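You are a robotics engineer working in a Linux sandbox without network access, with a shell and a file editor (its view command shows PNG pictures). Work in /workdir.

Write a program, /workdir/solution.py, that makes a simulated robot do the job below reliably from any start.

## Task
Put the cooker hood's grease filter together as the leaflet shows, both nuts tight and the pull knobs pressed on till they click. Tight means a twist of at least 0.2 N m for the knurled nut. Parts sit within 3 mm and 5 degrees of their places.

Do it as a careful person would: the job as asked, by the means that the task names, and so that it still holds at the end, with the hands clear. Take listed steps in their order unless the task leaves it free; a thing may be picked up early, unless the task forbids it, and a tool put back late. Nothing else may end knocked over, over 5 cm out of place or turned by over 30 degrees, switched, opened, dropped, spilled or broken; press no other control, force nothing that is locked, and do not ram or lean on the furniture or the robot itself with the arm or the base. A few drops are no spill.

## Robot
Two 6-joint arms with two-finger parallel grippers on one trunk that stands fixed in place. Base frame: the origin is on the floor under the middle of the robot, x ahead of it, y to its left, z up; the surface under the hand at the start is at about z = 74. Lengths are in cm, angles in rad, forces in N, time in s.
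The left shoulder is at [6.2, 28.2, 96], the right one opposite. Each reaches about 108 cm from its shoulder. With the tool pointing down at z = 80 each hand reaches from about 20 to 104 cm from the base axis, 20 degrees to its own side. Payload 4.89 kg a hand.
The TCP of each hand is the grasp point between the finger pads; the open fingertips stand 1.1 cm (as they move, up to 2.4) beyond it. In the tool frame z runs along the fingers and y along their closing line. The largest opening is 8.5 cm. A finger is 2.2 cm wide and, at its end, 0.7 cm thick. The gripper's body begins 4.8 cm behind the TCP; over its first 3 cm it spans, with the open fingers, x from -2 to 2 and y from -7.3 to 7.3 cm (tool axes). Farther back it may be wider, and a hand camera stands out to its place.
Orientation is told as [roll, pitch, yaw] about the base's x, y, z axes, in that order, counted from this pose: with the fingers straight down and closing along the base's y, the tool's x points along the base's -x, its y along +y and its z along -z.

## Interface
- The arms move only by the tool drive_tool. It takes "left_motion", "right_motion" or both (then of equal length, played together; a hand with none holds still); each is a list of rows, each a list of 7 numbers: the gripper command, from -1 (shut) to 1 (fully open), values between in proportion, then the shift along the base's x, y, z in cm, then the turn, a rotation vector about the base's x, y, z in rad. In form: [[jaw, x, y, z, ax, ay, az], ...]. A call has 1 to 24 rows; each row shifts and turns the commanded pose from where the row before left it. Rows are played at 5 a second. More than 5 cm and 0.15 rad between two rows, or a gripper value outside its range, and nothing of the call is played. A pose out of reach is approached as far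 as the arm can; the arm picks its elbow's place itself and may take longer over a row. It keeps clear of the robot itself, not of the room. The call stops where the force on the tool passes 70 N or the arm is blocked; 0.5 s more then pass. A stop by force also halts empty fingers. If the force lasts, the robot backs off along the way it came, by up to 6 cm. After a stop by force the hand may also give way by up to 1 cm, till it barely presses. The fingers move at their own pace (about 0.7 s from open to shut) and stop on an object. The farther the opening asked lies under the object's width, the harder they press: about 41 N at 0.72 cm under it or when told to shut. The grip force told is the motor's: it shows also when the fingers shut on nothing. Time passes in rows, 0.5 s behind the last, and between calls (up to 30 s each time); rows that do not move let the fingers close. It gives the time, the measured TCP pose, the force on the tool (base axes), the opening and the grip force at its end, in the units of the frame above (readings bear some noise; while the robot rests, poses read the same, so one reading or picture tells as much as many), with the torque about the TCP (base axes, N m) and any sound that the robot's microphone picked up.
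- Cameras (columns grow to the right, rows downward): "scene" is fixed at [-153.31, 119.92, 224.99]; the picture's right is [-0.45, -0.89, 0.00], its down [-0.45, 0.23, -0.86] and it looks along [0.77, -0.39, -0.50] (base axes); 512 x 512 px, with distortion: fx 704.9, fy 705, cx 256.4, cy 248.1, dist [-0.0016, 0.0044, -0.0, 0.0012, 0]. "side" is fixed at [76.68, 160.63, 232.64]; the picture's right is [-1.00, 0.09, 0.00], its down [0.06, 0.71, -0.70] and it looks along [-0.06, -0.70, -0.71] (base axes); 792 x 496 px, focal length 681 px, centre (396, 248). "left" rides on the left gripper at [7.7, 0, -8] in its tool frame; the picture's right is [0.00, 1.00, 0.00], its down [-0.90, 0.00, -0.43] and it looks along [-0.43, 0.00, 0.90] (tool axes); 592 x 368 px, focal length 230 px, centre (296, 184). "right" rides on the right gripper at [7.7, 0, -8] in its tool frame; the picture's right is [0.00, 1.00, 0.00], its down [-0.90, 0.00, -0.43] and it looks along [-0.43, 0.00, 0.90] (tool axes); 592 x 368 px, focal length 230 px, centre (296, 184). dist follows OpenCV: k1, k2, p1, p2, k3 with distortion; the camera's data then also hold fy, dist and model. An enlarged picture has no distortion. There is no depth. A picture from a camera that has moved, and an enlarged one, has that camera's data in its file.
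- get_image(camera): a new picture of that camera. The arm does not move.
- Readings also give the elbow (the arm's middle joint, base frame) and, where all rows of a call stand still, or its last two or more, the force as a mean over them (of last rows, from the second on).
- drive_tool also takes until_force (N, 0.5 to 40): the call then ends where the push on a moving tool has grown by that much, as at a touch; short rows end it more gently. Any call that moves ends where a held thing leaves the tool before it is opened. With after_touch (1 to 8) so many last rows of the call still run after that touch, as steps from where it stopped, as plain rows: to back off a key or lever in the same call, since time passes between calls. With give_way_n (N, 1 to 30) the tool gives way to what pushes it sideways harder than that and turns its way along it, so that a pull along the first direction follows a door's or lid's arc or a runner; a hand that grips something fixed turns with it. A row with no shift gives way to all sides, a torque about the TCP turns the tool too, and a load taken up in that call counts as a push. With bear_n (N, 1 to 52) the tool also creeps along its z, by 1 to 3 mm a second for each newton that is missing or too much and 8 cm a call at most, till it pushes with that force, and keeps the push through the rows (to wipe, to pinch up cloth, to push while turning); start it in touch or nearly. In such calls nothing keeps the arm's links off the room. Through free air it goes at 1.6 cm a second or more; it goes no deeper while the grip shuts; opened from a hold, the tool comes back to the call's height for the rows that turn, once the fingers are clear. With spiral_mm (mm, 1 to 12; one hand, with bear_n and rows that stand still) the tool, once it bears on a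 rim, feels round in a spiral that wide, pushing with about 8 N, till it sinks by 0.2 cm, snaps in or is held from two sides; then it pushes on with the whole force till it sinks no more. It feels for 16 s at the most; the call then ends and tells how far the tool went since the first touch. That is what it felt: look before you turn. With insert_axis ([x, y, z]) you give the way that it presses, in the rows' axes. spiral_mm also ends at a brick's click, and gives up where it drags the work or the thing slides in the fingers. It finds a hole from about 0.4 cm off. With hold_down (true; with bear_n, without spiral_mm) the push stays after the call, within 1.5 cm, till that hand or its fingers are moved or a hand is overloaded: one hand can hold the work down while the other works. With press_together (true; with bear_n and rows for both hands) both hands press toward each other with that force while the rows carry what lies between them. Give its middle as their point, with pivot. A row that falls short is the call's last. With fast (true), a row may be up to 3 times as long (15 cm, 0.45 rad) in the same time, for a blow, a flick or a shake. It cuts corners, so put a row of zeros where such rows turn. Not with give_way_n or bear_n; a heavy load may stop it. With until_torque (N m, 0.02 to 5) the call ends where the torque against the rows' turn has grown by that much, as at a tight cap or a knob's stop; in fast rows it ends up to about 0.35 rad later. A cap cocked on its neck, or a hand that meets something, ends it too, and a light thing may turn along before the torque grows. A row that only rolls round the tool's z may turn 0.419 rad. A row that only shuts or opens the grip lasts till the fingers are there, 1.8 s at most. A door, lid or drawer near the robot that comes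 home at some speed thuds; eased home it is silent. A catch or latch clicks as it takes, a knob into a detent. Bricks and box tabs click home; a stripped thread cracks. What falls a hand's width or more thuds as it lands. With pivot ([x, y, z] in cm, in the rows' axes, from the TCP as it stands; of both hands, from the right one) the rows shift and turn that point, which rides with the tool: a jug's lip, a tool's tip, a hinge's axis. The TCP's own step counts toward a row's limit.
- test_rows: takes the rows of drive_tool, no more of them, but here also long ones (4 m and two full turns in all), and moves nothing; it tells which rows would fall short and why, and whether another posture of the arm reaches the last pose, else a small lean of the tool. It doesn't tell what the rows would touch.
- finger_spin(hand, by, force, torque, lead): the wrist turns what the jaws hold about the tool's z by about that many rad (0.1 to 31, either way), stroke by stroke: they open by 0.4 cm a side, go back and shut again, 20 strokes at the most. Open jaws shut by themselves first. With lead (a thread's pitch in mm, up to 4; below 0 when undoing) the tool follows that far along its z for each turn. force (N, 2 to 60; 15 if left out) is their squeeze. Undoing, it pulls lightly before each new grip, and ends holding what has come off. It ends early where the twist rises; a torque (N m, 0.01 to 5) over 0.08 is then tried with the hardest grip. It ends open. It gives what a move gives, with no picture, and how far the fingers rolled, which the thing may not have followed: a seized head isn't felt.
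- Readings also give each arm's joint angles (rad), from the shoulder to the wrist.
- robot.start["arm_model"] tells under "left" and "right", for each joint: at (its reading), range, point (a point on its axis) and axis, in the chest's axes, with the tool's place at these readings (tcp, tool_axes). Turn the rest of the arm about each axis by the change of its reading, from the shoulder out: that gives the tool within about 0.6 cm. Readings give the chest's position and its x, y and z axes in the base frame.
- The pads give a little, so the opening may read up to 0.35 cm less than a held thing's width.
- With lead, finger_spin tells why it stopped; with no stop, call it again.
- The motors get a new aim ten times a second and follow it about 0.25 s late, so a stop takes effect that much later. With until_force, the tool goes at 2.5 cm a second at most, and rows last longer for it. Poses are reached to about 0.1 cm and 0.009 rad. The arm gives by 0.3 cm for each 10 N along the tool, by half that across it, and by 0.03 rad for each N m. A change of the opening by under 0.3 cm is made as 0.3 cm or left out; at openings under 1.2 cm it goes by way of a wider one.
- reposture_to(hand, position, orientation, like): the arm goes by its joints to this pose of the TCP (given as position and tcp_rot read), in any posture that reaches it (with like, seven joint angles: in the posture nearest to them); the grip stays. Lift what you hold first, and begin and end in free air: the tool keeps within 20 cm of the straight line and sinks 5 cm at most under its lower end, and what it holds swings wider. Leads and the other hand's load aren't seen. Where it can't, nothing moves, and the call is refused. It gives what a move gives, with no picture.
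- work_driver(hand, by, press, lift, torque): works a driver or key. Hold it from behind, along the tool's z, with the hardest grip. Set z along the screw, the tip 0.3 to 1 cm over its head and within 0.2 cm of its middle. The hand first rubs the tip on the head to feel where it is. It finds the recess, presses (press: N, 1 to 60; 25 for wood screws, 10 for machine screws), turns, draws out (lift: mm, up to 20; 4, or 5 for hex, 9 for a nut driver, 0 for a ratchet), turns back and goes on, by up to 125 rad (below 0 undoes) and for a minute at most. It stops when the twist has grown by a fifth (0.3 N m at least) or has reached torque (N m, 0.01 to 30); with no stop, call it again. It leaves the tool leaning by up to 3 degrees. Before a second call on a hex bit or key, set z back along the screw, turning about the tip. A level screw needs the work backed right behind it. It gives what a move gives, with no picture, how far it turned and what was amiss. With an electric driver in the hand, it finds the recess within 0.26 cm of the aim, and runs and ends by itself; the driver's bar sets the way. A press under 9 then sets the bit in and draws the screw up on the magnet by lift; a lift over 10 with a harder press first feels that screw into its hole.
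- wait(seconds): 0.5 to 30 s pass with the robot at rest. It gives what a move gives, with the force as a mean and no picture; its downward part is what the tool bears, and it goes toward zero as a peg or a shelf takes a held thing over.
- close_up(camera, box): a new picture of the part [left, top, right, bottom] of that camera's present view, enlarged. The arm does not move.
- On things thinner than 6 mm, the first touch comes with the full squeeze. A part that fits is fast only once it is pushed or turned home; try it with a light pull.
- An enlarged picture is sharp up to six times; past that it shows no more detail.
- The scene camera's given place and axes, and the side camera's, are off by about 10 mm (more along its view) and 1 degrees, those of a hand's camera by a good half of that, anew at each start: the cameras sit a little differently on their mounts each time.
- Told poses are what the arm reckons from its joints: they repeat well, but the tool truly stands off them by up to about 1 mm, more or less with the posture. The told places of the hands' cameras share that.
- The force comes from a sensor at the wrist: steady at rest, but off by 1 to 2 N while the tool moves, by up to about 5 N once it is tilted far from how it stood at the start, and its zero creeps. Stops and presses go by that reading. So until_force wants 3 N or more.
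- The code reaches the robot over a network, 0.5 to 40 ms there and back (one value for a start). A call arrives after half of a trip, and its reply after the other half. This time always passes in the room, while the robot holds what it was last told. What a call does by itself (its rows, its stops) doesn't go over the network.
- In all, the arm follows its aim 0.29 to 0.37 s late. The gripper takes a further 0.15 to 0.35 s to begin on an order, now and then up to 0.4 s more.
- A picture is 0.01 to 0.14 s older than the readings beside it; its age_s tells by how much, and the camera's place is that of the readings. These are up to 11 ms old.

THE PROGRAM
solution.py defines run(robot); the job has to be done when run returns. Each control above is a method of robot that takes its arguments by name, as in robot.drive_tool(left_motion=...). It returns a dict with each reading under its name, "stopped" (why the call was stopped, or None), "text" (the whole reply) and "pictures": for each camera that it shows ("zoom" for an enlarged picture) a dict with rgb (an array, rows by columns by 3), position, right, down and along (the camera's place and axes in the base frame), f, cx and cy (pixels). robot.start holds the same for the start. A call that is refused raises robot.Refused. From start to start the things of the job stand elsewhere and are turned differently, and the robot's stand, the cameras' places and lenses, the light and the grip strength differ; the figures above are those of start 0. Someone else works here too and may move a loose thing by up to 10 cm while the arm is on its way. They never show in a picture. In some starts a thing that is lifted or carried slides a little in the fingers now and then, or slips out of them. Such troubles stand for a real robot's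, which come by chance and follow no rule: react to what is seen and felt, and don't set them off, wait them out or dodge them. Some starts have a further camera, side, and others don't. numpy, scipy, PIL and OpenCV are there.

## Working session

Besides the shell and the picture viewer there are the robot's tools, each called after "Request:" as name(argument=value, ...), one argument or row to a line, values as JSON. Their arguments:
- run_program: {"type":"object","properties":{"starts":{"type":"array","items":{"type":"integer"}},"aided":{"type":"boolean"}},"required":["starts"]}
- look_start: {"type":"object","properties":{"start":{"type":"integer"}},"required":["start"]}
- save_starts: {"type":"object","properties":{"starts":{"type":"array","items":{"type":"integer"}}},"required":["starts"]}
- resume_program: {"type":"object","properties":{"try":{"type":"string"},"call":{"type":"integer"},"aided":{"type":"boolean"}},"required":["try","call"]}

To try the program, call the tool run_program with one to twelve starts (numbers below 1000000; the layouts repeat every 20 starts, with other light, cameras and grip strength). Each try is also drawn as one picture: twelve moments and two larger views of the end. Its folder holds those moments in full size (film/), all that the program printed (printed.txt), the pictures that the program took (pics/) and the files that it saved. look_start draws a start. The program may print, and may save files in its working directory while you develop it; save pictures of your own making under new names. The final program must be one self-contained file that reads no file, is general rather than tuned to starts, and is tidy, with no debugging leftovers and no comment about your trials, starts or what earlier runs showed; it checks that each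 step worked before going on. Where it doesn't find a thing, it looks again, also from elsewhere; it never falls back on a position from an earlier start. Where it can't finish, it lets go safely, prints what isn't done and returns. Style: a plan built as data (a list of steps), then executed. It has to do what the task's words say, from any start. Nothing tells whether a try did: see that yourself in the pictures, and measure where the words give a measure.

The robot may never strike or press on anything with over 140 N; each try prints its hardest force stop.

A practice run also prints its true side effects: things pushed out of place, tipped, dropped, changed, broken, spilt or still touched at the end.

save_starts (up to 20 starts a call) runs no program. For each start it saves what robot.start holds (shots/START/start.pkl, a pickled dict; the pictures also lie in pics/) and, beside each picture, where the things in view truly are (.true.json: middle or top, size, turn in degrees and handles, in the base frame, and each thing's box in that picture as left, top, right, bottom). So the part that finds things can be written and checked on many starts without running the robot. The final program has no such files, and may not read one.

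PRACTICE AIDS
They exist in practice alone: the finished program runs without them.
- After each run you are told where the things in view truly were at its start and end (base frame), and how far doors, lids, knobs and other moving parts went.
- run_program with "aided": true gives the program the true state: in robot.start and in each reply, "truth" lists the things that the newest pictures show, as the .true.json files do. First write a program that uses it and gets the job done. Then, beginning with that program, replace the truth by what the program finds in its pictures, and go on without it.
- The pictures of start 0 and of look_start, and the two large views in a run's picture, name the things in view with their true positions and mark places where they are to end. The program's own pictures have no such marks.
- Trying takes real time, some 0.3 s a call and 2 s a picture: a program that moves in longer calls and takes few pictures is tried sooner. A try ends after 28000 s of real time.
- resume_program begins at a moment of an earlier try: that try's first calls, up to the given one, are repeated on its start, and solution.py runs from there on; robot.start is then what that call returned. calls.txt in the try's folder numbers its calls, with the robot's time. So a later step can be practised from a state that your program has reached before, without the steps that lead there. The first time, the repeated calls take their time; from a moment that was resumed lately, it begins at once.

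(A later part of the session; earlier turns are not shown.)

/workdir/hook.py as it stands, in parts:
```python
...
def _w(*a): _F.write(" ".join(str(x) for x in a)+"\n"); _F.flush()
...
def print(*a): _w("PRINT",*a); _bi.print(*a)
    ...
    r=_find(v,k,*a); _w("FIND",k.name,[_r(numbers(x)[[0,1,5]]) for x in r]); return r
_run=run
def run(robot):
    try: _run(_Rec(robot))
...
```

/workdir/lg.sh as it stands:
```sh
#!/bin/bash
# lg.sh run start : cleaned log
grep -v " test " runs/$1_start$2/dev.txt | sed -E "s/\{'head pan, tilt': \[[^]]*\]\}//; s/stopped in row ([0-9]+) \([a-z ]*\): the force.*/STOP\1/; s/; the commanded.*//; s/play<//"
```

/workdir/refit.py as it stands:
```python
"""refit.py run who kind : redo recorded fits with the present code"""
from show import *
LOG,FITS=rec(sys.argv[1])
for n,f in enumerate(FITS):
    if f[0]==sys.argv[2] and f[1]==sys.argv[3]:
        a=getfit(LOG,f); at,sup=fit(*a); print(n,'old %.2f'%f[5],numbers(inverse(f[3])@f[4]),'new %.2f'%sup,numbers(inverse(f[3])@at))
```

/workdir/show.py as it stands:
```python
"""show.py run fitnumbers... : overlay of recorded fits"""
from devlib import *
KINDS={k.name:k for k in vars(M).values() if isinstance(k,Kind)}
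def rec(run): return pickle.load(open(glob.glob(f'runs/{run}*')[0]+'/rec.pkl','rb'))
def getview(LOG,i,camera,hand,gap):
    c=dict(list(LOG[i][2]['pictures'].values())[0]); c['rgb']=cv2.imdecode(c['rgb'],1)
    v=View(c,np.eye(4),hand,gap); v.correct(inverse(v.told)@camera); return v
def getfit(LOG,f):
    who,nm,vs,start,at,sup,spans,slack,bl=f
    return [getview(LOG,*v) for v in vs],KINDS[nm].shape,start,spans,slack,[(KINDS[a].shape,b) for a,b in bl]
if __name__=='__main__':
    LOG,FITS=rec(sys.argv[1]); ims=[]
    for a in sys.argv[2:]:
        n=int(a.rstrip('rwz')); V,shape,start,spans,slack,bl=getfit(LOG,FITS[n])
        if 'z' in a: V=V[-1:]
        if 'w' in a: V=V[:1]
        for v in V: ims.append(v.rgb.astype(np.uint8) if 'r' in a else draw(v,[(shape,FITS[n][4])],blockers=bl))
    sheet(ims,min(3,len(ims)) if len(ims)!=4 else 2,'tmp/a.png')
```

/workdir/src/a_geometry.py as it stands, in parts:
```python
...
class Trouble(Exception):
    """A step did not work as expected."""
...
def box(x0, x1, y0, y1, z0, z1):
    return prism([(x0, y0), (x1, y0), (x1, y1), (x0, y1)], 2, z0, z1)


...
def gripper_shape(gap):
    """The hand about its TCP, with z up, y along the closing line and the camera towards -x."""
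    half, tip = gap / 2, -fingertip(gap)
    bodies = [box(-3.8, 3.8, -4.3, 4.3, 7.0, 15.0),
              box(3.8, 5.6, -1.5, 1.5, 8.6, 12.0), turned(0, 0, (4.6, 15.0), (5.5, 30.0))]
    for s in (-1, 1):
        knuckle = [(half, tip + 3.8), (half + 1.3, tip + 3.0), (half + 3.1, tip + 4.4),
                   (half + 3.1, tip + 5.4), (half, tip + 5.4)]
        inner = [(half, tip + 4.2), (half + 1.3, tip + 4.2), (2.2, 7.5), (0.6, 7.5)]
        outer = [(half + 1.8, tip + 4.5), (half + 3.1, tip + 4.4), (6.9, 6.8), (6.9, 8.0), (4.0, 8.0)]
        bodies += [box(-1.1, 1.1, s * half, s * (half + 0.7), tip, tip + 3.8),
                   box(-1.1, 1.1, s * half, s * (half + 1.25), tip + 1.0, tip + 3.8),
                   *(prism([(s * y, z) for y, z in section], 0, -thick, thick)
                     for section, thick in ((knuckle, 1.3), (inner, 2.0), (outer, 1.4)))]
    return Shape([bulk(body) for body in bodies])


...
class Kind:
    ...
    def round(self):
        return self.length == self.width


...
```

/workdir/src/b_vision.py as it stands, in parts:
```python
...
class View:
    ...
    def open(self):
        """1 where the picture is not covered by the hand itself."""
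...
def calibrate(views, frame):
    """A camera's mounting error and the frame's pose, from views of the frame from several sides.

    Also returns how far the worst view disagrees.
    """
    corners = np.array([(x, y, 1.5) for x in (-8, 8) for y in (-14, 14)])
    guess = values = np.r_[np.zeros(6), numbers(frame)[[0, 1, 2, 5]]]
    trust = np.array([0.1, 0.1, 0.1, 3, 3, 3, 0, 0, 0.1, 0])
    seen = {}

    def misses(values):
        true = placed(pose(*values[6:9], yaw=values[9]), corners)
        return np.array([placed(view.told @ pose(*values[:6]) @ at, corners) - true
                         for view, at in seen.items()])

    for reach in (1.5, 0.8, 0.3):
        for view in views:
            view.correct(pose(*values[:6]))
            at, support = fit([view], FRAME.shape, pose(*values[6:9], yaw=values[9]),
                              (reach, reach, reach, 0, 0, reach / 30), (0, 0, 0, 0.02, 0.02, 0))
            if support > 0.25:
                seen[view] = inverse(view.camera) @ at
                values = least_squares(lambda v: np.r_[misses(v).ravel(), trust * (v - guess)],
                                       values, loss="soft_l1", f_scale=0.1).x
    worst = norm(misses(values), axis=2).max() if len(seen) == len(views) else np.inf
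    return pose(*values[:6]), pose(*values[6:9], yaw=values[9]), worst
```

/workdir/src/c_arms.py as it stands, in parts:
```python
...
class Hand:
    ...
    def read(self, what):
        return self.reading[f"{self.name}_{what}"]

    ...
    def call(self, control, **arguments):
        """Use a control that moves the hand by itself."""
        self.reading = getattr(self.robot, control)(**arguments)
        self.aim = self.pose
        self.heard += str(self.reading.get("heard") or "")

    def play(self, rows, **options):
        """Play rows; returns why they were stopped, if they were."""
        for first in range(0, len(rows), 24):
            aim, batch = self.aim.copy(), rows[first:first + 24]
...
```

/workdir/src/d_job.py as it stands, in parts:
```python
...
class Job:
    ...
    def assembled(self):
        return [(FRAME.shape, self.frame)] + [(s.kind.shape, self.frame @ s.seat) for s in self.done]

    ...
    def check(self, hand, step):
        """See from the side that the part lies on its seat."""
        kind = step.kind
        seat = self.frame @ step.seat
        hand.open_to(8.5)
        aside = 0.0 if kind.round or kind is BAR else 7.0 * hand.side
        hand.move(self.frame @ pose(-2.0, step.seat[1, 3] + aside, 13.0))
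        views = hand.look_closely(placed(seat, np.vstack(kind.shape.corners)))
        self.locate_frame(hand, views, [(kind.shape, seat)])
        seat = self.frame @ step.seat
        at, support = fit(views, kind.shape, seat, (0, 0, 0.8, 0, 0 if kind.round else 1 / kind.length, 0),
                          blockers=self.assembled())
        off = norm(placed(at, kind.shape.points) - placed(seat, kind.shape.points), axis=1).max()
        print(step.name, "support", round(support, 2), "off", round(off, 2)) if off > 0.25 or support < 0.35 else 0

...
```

View /workdir/tmp/a.png

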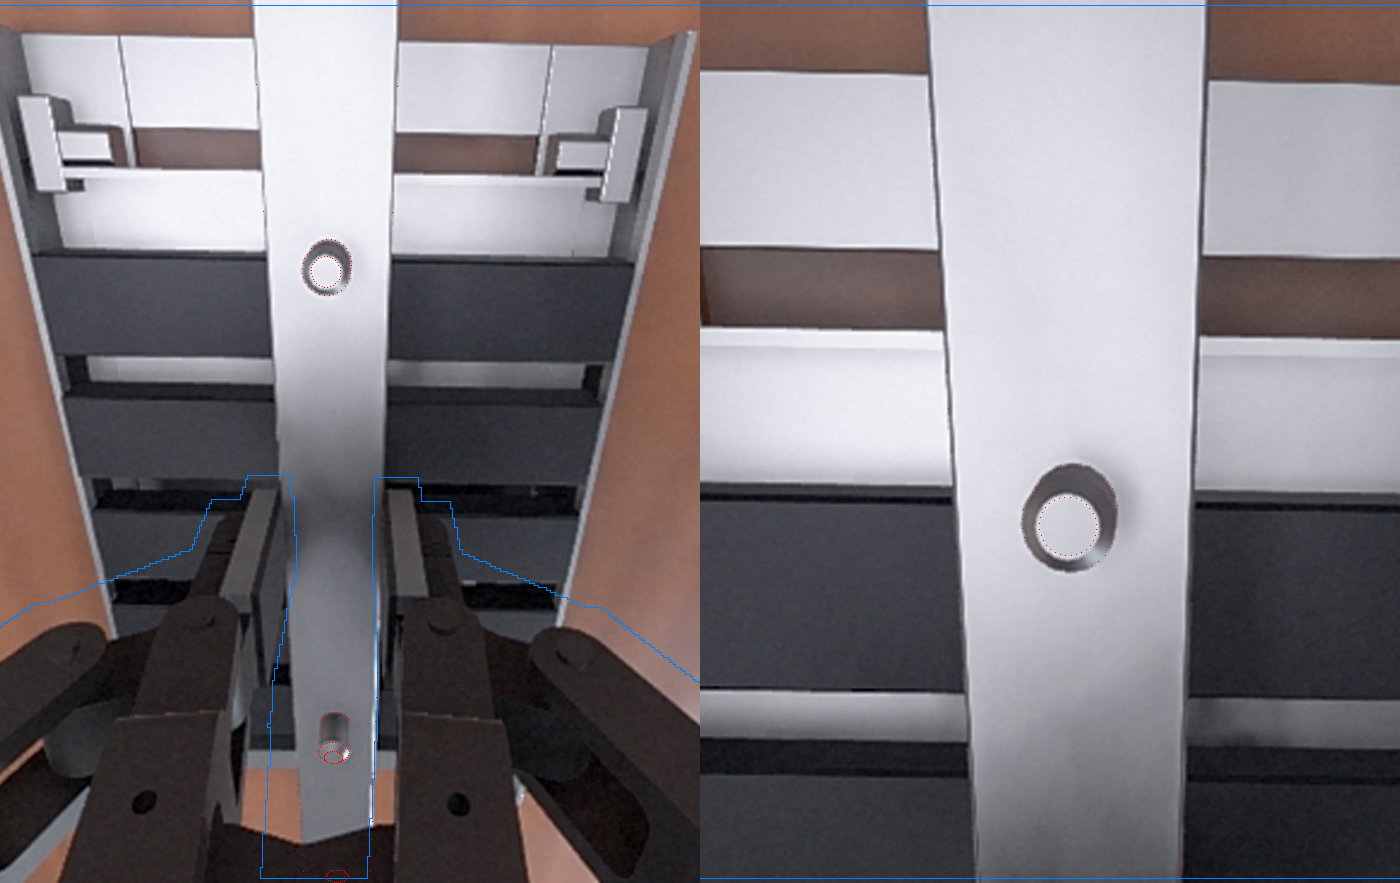

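```bash
cd /workdir && python3 - <<'E'
s=open('src/a_geometry.py').read()
s=s.replace('''    bodies = [box(-3.8, 3.8, -4.3, 4.3, 7.0, 15.0),
''','''    bodies = [box(-2.0, 2.0, -3.0, 3.0, 4.8, 7.0), box(-3.8, 3.8, -4.3, 4.3, 7.0, 15.0),
''')
open('src/a_geometry.py','w').write(s)
E
cat > stats.py <<'E'
"""stats.py glob : supports per fit kind"""
import sys,glob,re,collections,numpy as np
D=collections.defaultdict(list)
for g in sys.argv[1:]:
  for f in glob.glob(f'runs/{g}*/dev.txt'):
    for l in open(f):
        m=re.match(r'\s+fit#(\d+) (\S+) (\S+) sup (\S+) d (\[.*?\])',l)
        if m: D[m[2],m[3]].append((float(m[4]),f.split('/')[1]+'#'+m[1],eval(m[5])))
for k,v in sorted(D.items()):
    v.sort(); d=np.abs([x[2] for x in v])
    print('%-22s n=%3d med %.2f low'%(' '.join(k),len(v),v[len(v)//2][0]),[(a,b) for a,b,_ in v[:2]],'dmax',d.max(0).round(2).tolist())
E
python3 stats.py 014; python3 refit.py 014_start5 measure_grip bar; python3 -c "
from show import *
for s in (1,4,5,8):
  LOG,F=rec('014_start%d'%s); print(s,{k:(v['f'],v['rgb'].shape) for k,v in LOG[0][2]['pictures'].items()}, list(LOG[0][2].keys())[-8:])
"; grep CAL runs/014*/dev.txt
```

```text
calibrate frame        n=141 med 0.58 low [(0.16, '014_start8#1'), (0.19, '014_start8#0')] dmax [1.62, 1.43, 1.34, 0.02, 0.03, 0.04]
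check baffle           n= 20 med 0.62 low [(0.45, '014_start1#84'), (0.47, '014_start5#115')] dmax [0.0, 0.0, 0.16, 0.0, 0.01, 0.0]
check bar              n=  4 med 0.49 low [(0.45, '014_start1#119'), (0.45, '014_start4#122')] dmax [0.0, 0.0, 0.1, 0.0, 0.01, 0.0]
check knob             n=  8 med 0.51 low [(0.38, '014_start4#143'), (0.38, '014_start4#150')] dmax [0.0, 0.0, 0.23, 0.0, 0.0, 0.0]
check nut              n=  8 med 0.75 low [(0.69, '014_start8#130'), (0.72, '014_start8#137')] dmax [0.0, 0.0, 0.17, 0.0, 0.0, 0.0]
check trough           n= 24 med 0.52 low [(0.4, '014_start4#49'), (0.43, '014_start4#56')] dmax [0.0, 0.0, 0.2, 0.0, 0.01, 0.0]
locate_frame frame     n=198 med 0.58 low [(0.26, '014_start5#129'), (0.4, '014_start8#134')] dmax [0.11, 0.15, 0.07, 0.0, 0.0, 0.01]
measure_grip baffle    n= 22 med 0.72 low [(0.64, '014_start8#91'), (0.67, '014_start8#105')] dmax [0.09, 0.05, 0.15, 0.0, 0.02, 0.01]
measure_grip bar       n=  8 med 0.38 low [(0.22, '014_start5#118'), (0.23, '014_start5#121')] dmax [0.06, 0.06, 0.05, 0.0, 0.01, 0.0]
measure_grip knob      n=  8 med 0.55 low [(0.52, '014_start1#136'), (0.53, '014_start8#147')] dmax [0.09, 0.05, 0.04, 0.0, 0.0, 0.0]
measure_grip nut       n=  8 med 0.67 low [(0.6, '014_start5#141'), (0.61, '014_start1#129')] dmax [0.07, 0.05, 0.12, 0.0, 0.01, 0.0]
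measure_grip trough    n= 24 med 0.66 low [(0.61, '014_start4#38'), (0.61, '014_start4#52')] dmax [0.05, 0.06, 0.14, 0.0, 0.01, 0.0]
sight baffle           n= 40 med 0.64 low [(0.55, '014_start1#100'), (0.56, '014_start8#97')] dmax [0.1, 0.08, 0.0, 0.0, 0.0, 0.0]
sight bar              n= 14 med 0.63 low [(0.45, '014_start5#117'), (0.46, '014_start5#120')] dmax [0.08, 0.16, 0.0, 0.0, 0.0, 0.0]
sight knob             n= 16 med 0.62 low [(0.53, '014_start1#141'), (0.55, '014_start5#153')] dmax [0.07, 0.04, 0.0, 0.0, 0.0, 0.0]
sight nut              n= 16 med 0.67 low [(0.45, '014_start5#139'), (0.51, '014_start8#131')] dmax [0.13, 0.05, 0.0, 0.0, 0.0, 0.0]
sight trough           n= 52 med 0.66 low [(0.52, '014_start5#34'), (0.54, '014_start4#71')] dmax [0.11, 0.13, 0.0, 0.0, 0.0, 0.01]
118 old 0.22 [-0.024  0.023  0.007 -0.001 -0.004  0.001] new 0.61 [-0.023  0.022  0.002 -0.001 -0.005  0.001]
121 old 0.23 [ 0.063  0.007 -0.054  0.003 -0.009  0.001] new 0.60 [ 0.062  0.007 -0.053  0.003 -0.008  0.001]
124 old 0.25 [ 0.035  0.027 -0.013  0.001 -0.011 -0.002] new 0.62 [ 0.033  0.026  0.001  0.    -0.011 -0.002]
127 old 0.25 [ 0.021  0.03  -0.022 -0.001 -0.007  0.002] new 0.59 [ 0.02   0.03  -0.02  -0.001 -0.007  0.002]
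1 {'right': (229.9, (286306,)), 'left': (229.9, (288738,))} ['right_finger_gap', 'right_grip_force', 'right_joint angles', 'right_elbow', 'chest position', 'chest axes', 'pictures', 'arm_model']
4 {'right': (229.9, (304625,)), 'left': (229.9, (299092,))} ['right_grip_force', 'right_joint angles', 'right_elbow', 'chest position', 'chest axes', 'head pan, tilt', 'pictures', 'arm_model']
5 {'right': (229.9, (321980,)), 'left': (229.9, (299077,))} ['right_finger_gap', 'right_grip_force', 'right_joint angles', 'right_elbow', 'chest position', 'chest axes', 'pictures', 'arm_model']
8 {'right': (229.9, (268018,)), 'left': (229.9, (294755,))} ['right_grip_force', 'right_joint angles', 'right_elbow', 'chest position', 'chest axes', 'head pan, tilt', 'pictures', 'arm_model']
runs/014_start1/dev.txt:CAL [0.071, -0.379, 0.538, 0.007, -0.004, -0.0] [67.027, 0.051, 73.97, 0.0, 0.0, -0.052] 0.0692065957022997
runs/014_start1/dev.txt:CAL [0.19, 0.409, -0.186, 0.006, -0.004, -0.012] [67.03, -0.001, 74.106, 0.0, 0.0, -0.051] 0.07124422422043854
runs/014_start4/dev.txt:CAL [-0.112, 0.067, -0.967, -0.007, 0.0, -0.002] [61.715, -5.866, 73.961, 0.0, 0.0, -0.135] 0.05850101080190459
runs/014_start4/dev.txt:CAL [0.241, 0.249, 0.271, -0.004, -0.007, -0.001] [61.711, -5.857, 74.119, 0.0, 0.0, -0.135] 0.04204713686804266
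runs/014_start5/dev.txt:CAL [0.557, 0.405, -0.267, -0.009, 0.006, -0.012] [69.084, 12.638, 73.968, 0.0, 0.0, -0.061] 0.05333944745510232
runs/014_start5/dev.txt:CAL [-0.241, -0.047, 0.339, 0.003, -0.007, 0.004] [69.015, 12.631, 74.038, 0.0, 0.0, -0.056] 0.04886695951674472
runs/014_start8/dev.txt:CAL [0.501, 0.084, 0.553, 0.003, 0.004, -0.001] [67.153, -5.473, 73.968, 0.0, 0.0, -0.043] 0.043909552935147964
runs/014_start8/dev.txt:CAL [-0.016, -0.385, -1.917, 0.012, 0.001, 0.001] [67.172, -5.453, 74.073, 0.0, 0.0, -0.044] 0.04817690616952849
```

```bash
cd /workdir
python3 - <<'E'
s=open('src/b_vision.py').read()
s=s.replace("for reach in (1.5, 0.8, 0.3):","for reach in (2.2, 0.8, 0.3):")
open('src/b_vision.py','w').write(s)
s=open('src/c_arms.py').read()
s=s.replace('''        self.heard += str(self.reading.get("heard") or "")
''','''        self.heard += str(self.reading.get("heard") or "")
        if self.holding and (self.gap < 1.0 or "left the tool" in str(self.reading["stopped"])):
            lost, self.holding = self.holding, None
            raise Trouble(f"the {lost.name} slipped out of the fingers")
''')
open('src/c_arms.py','w').write(s)
s=open('src/d_job.py').read()
s=s.replace('''        print(step.name, "support", round(support, 2), "off", round(off, 2)) if off > 0.25 or support < 0.35 else 0''','''        print(step.name, "support", round(support, 2), "off", round(off, 2)) if off > 0.35 or support < 0.3 else 0''')
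open('src/d_job.py','w').write(s)
s=open('hook.py').read()
s=s.replace('''_run=run
''','''_KINDS={k.name:k for k in list(globals().values()) if isinstance(k,Kind)}
_perform=Job.perform
def _dump(job,step):
    _pk.dump(dict(model=job.robot.start["arm_model"],frame=job.frame,leaflet=job.leaflet,ground=job.ground,loose=[(k.name,a) for k,a in job.loose],done=[job.plan.index(x) for x in job.done],
        hands=[{k:getattr(h,k) for k in("jaw","aim","correction","calibrated","table")} for h in job.hands]),open("state_%d.pkl"%_N[0],"wb"))
    _w("STEP",step.name,"call",_N[0]); return _perform(job,step)
Job.perform=_dump
_run=run
''')
open('hook.py','w').write(s)
E
python3 refit.py 014_start5 locate_frame frame | awk '{print $1,$3,$(NF-6),$(NF-7)}' | sort -k2 | head -3;  python3 refit.py 014_start5 locate_frame frame | grep "^129"; python3 t3.py | grep worst | awk '{print $(NF-1)}' | sort | tail -3; python3 build.py
```

```text
129 0.26 [-0.029 0.26
135 0.48 0.48 new
156 0.48 0.48 new
129 old 0.26 [-0.029  0.062  0.009  0.     0.     0.   ] new 0.26 [-0.029  0.062  0.009  0.     0.     0.   ]
0.102
0.105
0.116
1104 lines
```

```bash
cd /workdir && ls && wc -l src/*.py && cat build.py hook.py
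```

```text
build.py
devlib.py
dump.py
explib.py
hook.py
lg.sh
m1.py
m2.py
m3.py
m4.py
measure.py
mont.py
pics
refit.py
runs
sheet.py
shots
show.py
solution.py
src
start0
stats.py
t1.py
t2.py
t3.py
t4.py
t5.py
t6.py
t7.py
tmp
  213 src/a_geometry.py
  288 src/b_vision.py
  140 src/c_arms.py
  408 src/d_job.py
 1049 total
import glob,sys
s=''.join(open(f).read() for f in sorted(glob.glob('/workdir/src/[a-z]_*.py')))
if 'final' not in sys.argv: s+=open('/workdir/hook.py').read()
compile(s,'solution.py','exec'); open('/workdir/solution.py','w').write(s); print(len(s.split('\n')),'lines')


# ======== DEV HOOK ========
import pickle as _pk, traceback as _tb, sys as _sys, time as _time, builtins as _bi
_LOG=[]; _F=open("dev.txt","w"); _N=[0]
def _w(*a): _F.write(" ".join(str(x) for x in a)+"\n"); _F.flush()
def _r(a,n=2): return np.round(np.asarray(a,float),n).tolist()
def print(*a): _w("PRINT",*a); _bi.print(*a)
class _Rec:
    def __init__(s,robot): s._r=robot; s.start=robot.start; s.Refused=robot.Refused; _LOG.append(("start",{},s._pack(robot.start)))
    def _pack(s,r):
        r=dict(r); r["pictures"]={k:dict(c,rgb=cv2.imencode(".png",c["rgb"])[1]) for k,c in r.get("pictures",{}).items() if k not in("scene","side")}; return r
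    def __getattr__(s,name):
        def call(**k):
            r=getattr(s._r,name)(**k); _LOG.append((name,k,s._pack(r))); _N[0]=len(_LOG)-1
            for c in r.get("pictures",{}).values(): c["id"]=_N[0]
            h=k.get("hand") or ("left" if "left_motion" in k else "right")
            f=_sys._getframe(1); who=[]
            while f and len(who)<4: who.append(f.f_code.co_name); f=f.f_back
            if name=="test_rows": _w(_N[0],"test",h,r["text"][:90])
            elif name not in("get_image","close_up"):
                extra={a:b for a,b in r.items() if not a.startswith(("left","right","chest","stopped","head")) and a not in("text","pictures","truth","t","stopped")}
                _w(_N[0],"t=%.0f"%r["t"],"<".join(who[1:]),h[0],_r(r[h+"_position"]),_r(r[h+"_tcp_rot"],3),"gap",r[h+"_finger_gap"],"F",r[h+"_ft_force"],"M",r[h+"_moment"],(r["stopped"] or "")[:110],extra or "","")
            return r
        return call
_View=View
class View(_View):
    def __init__(s,p,*a): _View.__init__(s,p,*a); s.id=p.get("id")
_fit=fit; _FITS=[]
def fit(views,shape,start,spans,slack=(0,)*6,blockers=()):
    at,sup=_fit(views,shape,start,spans,slack,blockers); who=_sys._getframe(1).f_code.co_name
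    nm=lambda sh:[k.name for k in globals().values() if isinstance(k,Kind) and k.shape is sh][0]
    if who!="find":
        _FITS.append((who,nm(shape),[(v.id,v.camera,v.hand,v.gap) for v in views],start,at,sup,spans,slack,[(nm(a),b) for a,b in blockers]))
        _w("   fit#%d"%(len(_FITS)-1),who,nm(shape),"sup %.2f"%sup,"d",_r(numbers(inverse(start)@at),3),"at",_r(numbers(at),3))
    return at,sup
_cal=calibrate
def calibrate(*a):
    r=_cal(*a); _w("CAL",_r(numbers(r[0]),3),_r(numbers(r[1]),3),r[2]); return r
_find=find
def find(v,k,*a):
    r=_find(v,k,*a); _w("FIND",k.name,[_r(numbers(x)[[0,1,5]]) for x in r]); return r
_KINDS={k.name:k for k in list(globals().values()) if isinstance(k,Kind)}
_perform=Job.perform
def _dump(job,step):
    _pk.dump(dict(model=job.robot.start["arm_model"],frame=job.frame,leaflet=job.leaflet,ground=job.ground,loose=[(k.name,a) for k,a in job.loose],done=[job.plan.index(x) for x in job.done],
        hands=[{k:getattr(h,k) for k in("jaw","aim","correction","calibrated","table")} for h in job.hands]),open("state_%d.pkl"%_N[0],"wb"))
    _w("STEP",step.name,"call",_N[0]); return _perform(job,step)
Job.perform=_dump
_run=run
def run(robot):
    try: _run(_Rec(robot))
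    except Exception: print(_tb.format_exc()[-1200:])
    finally: _pk.dump((_LOG,_FITS),open("rec.pkl","wb"))
```

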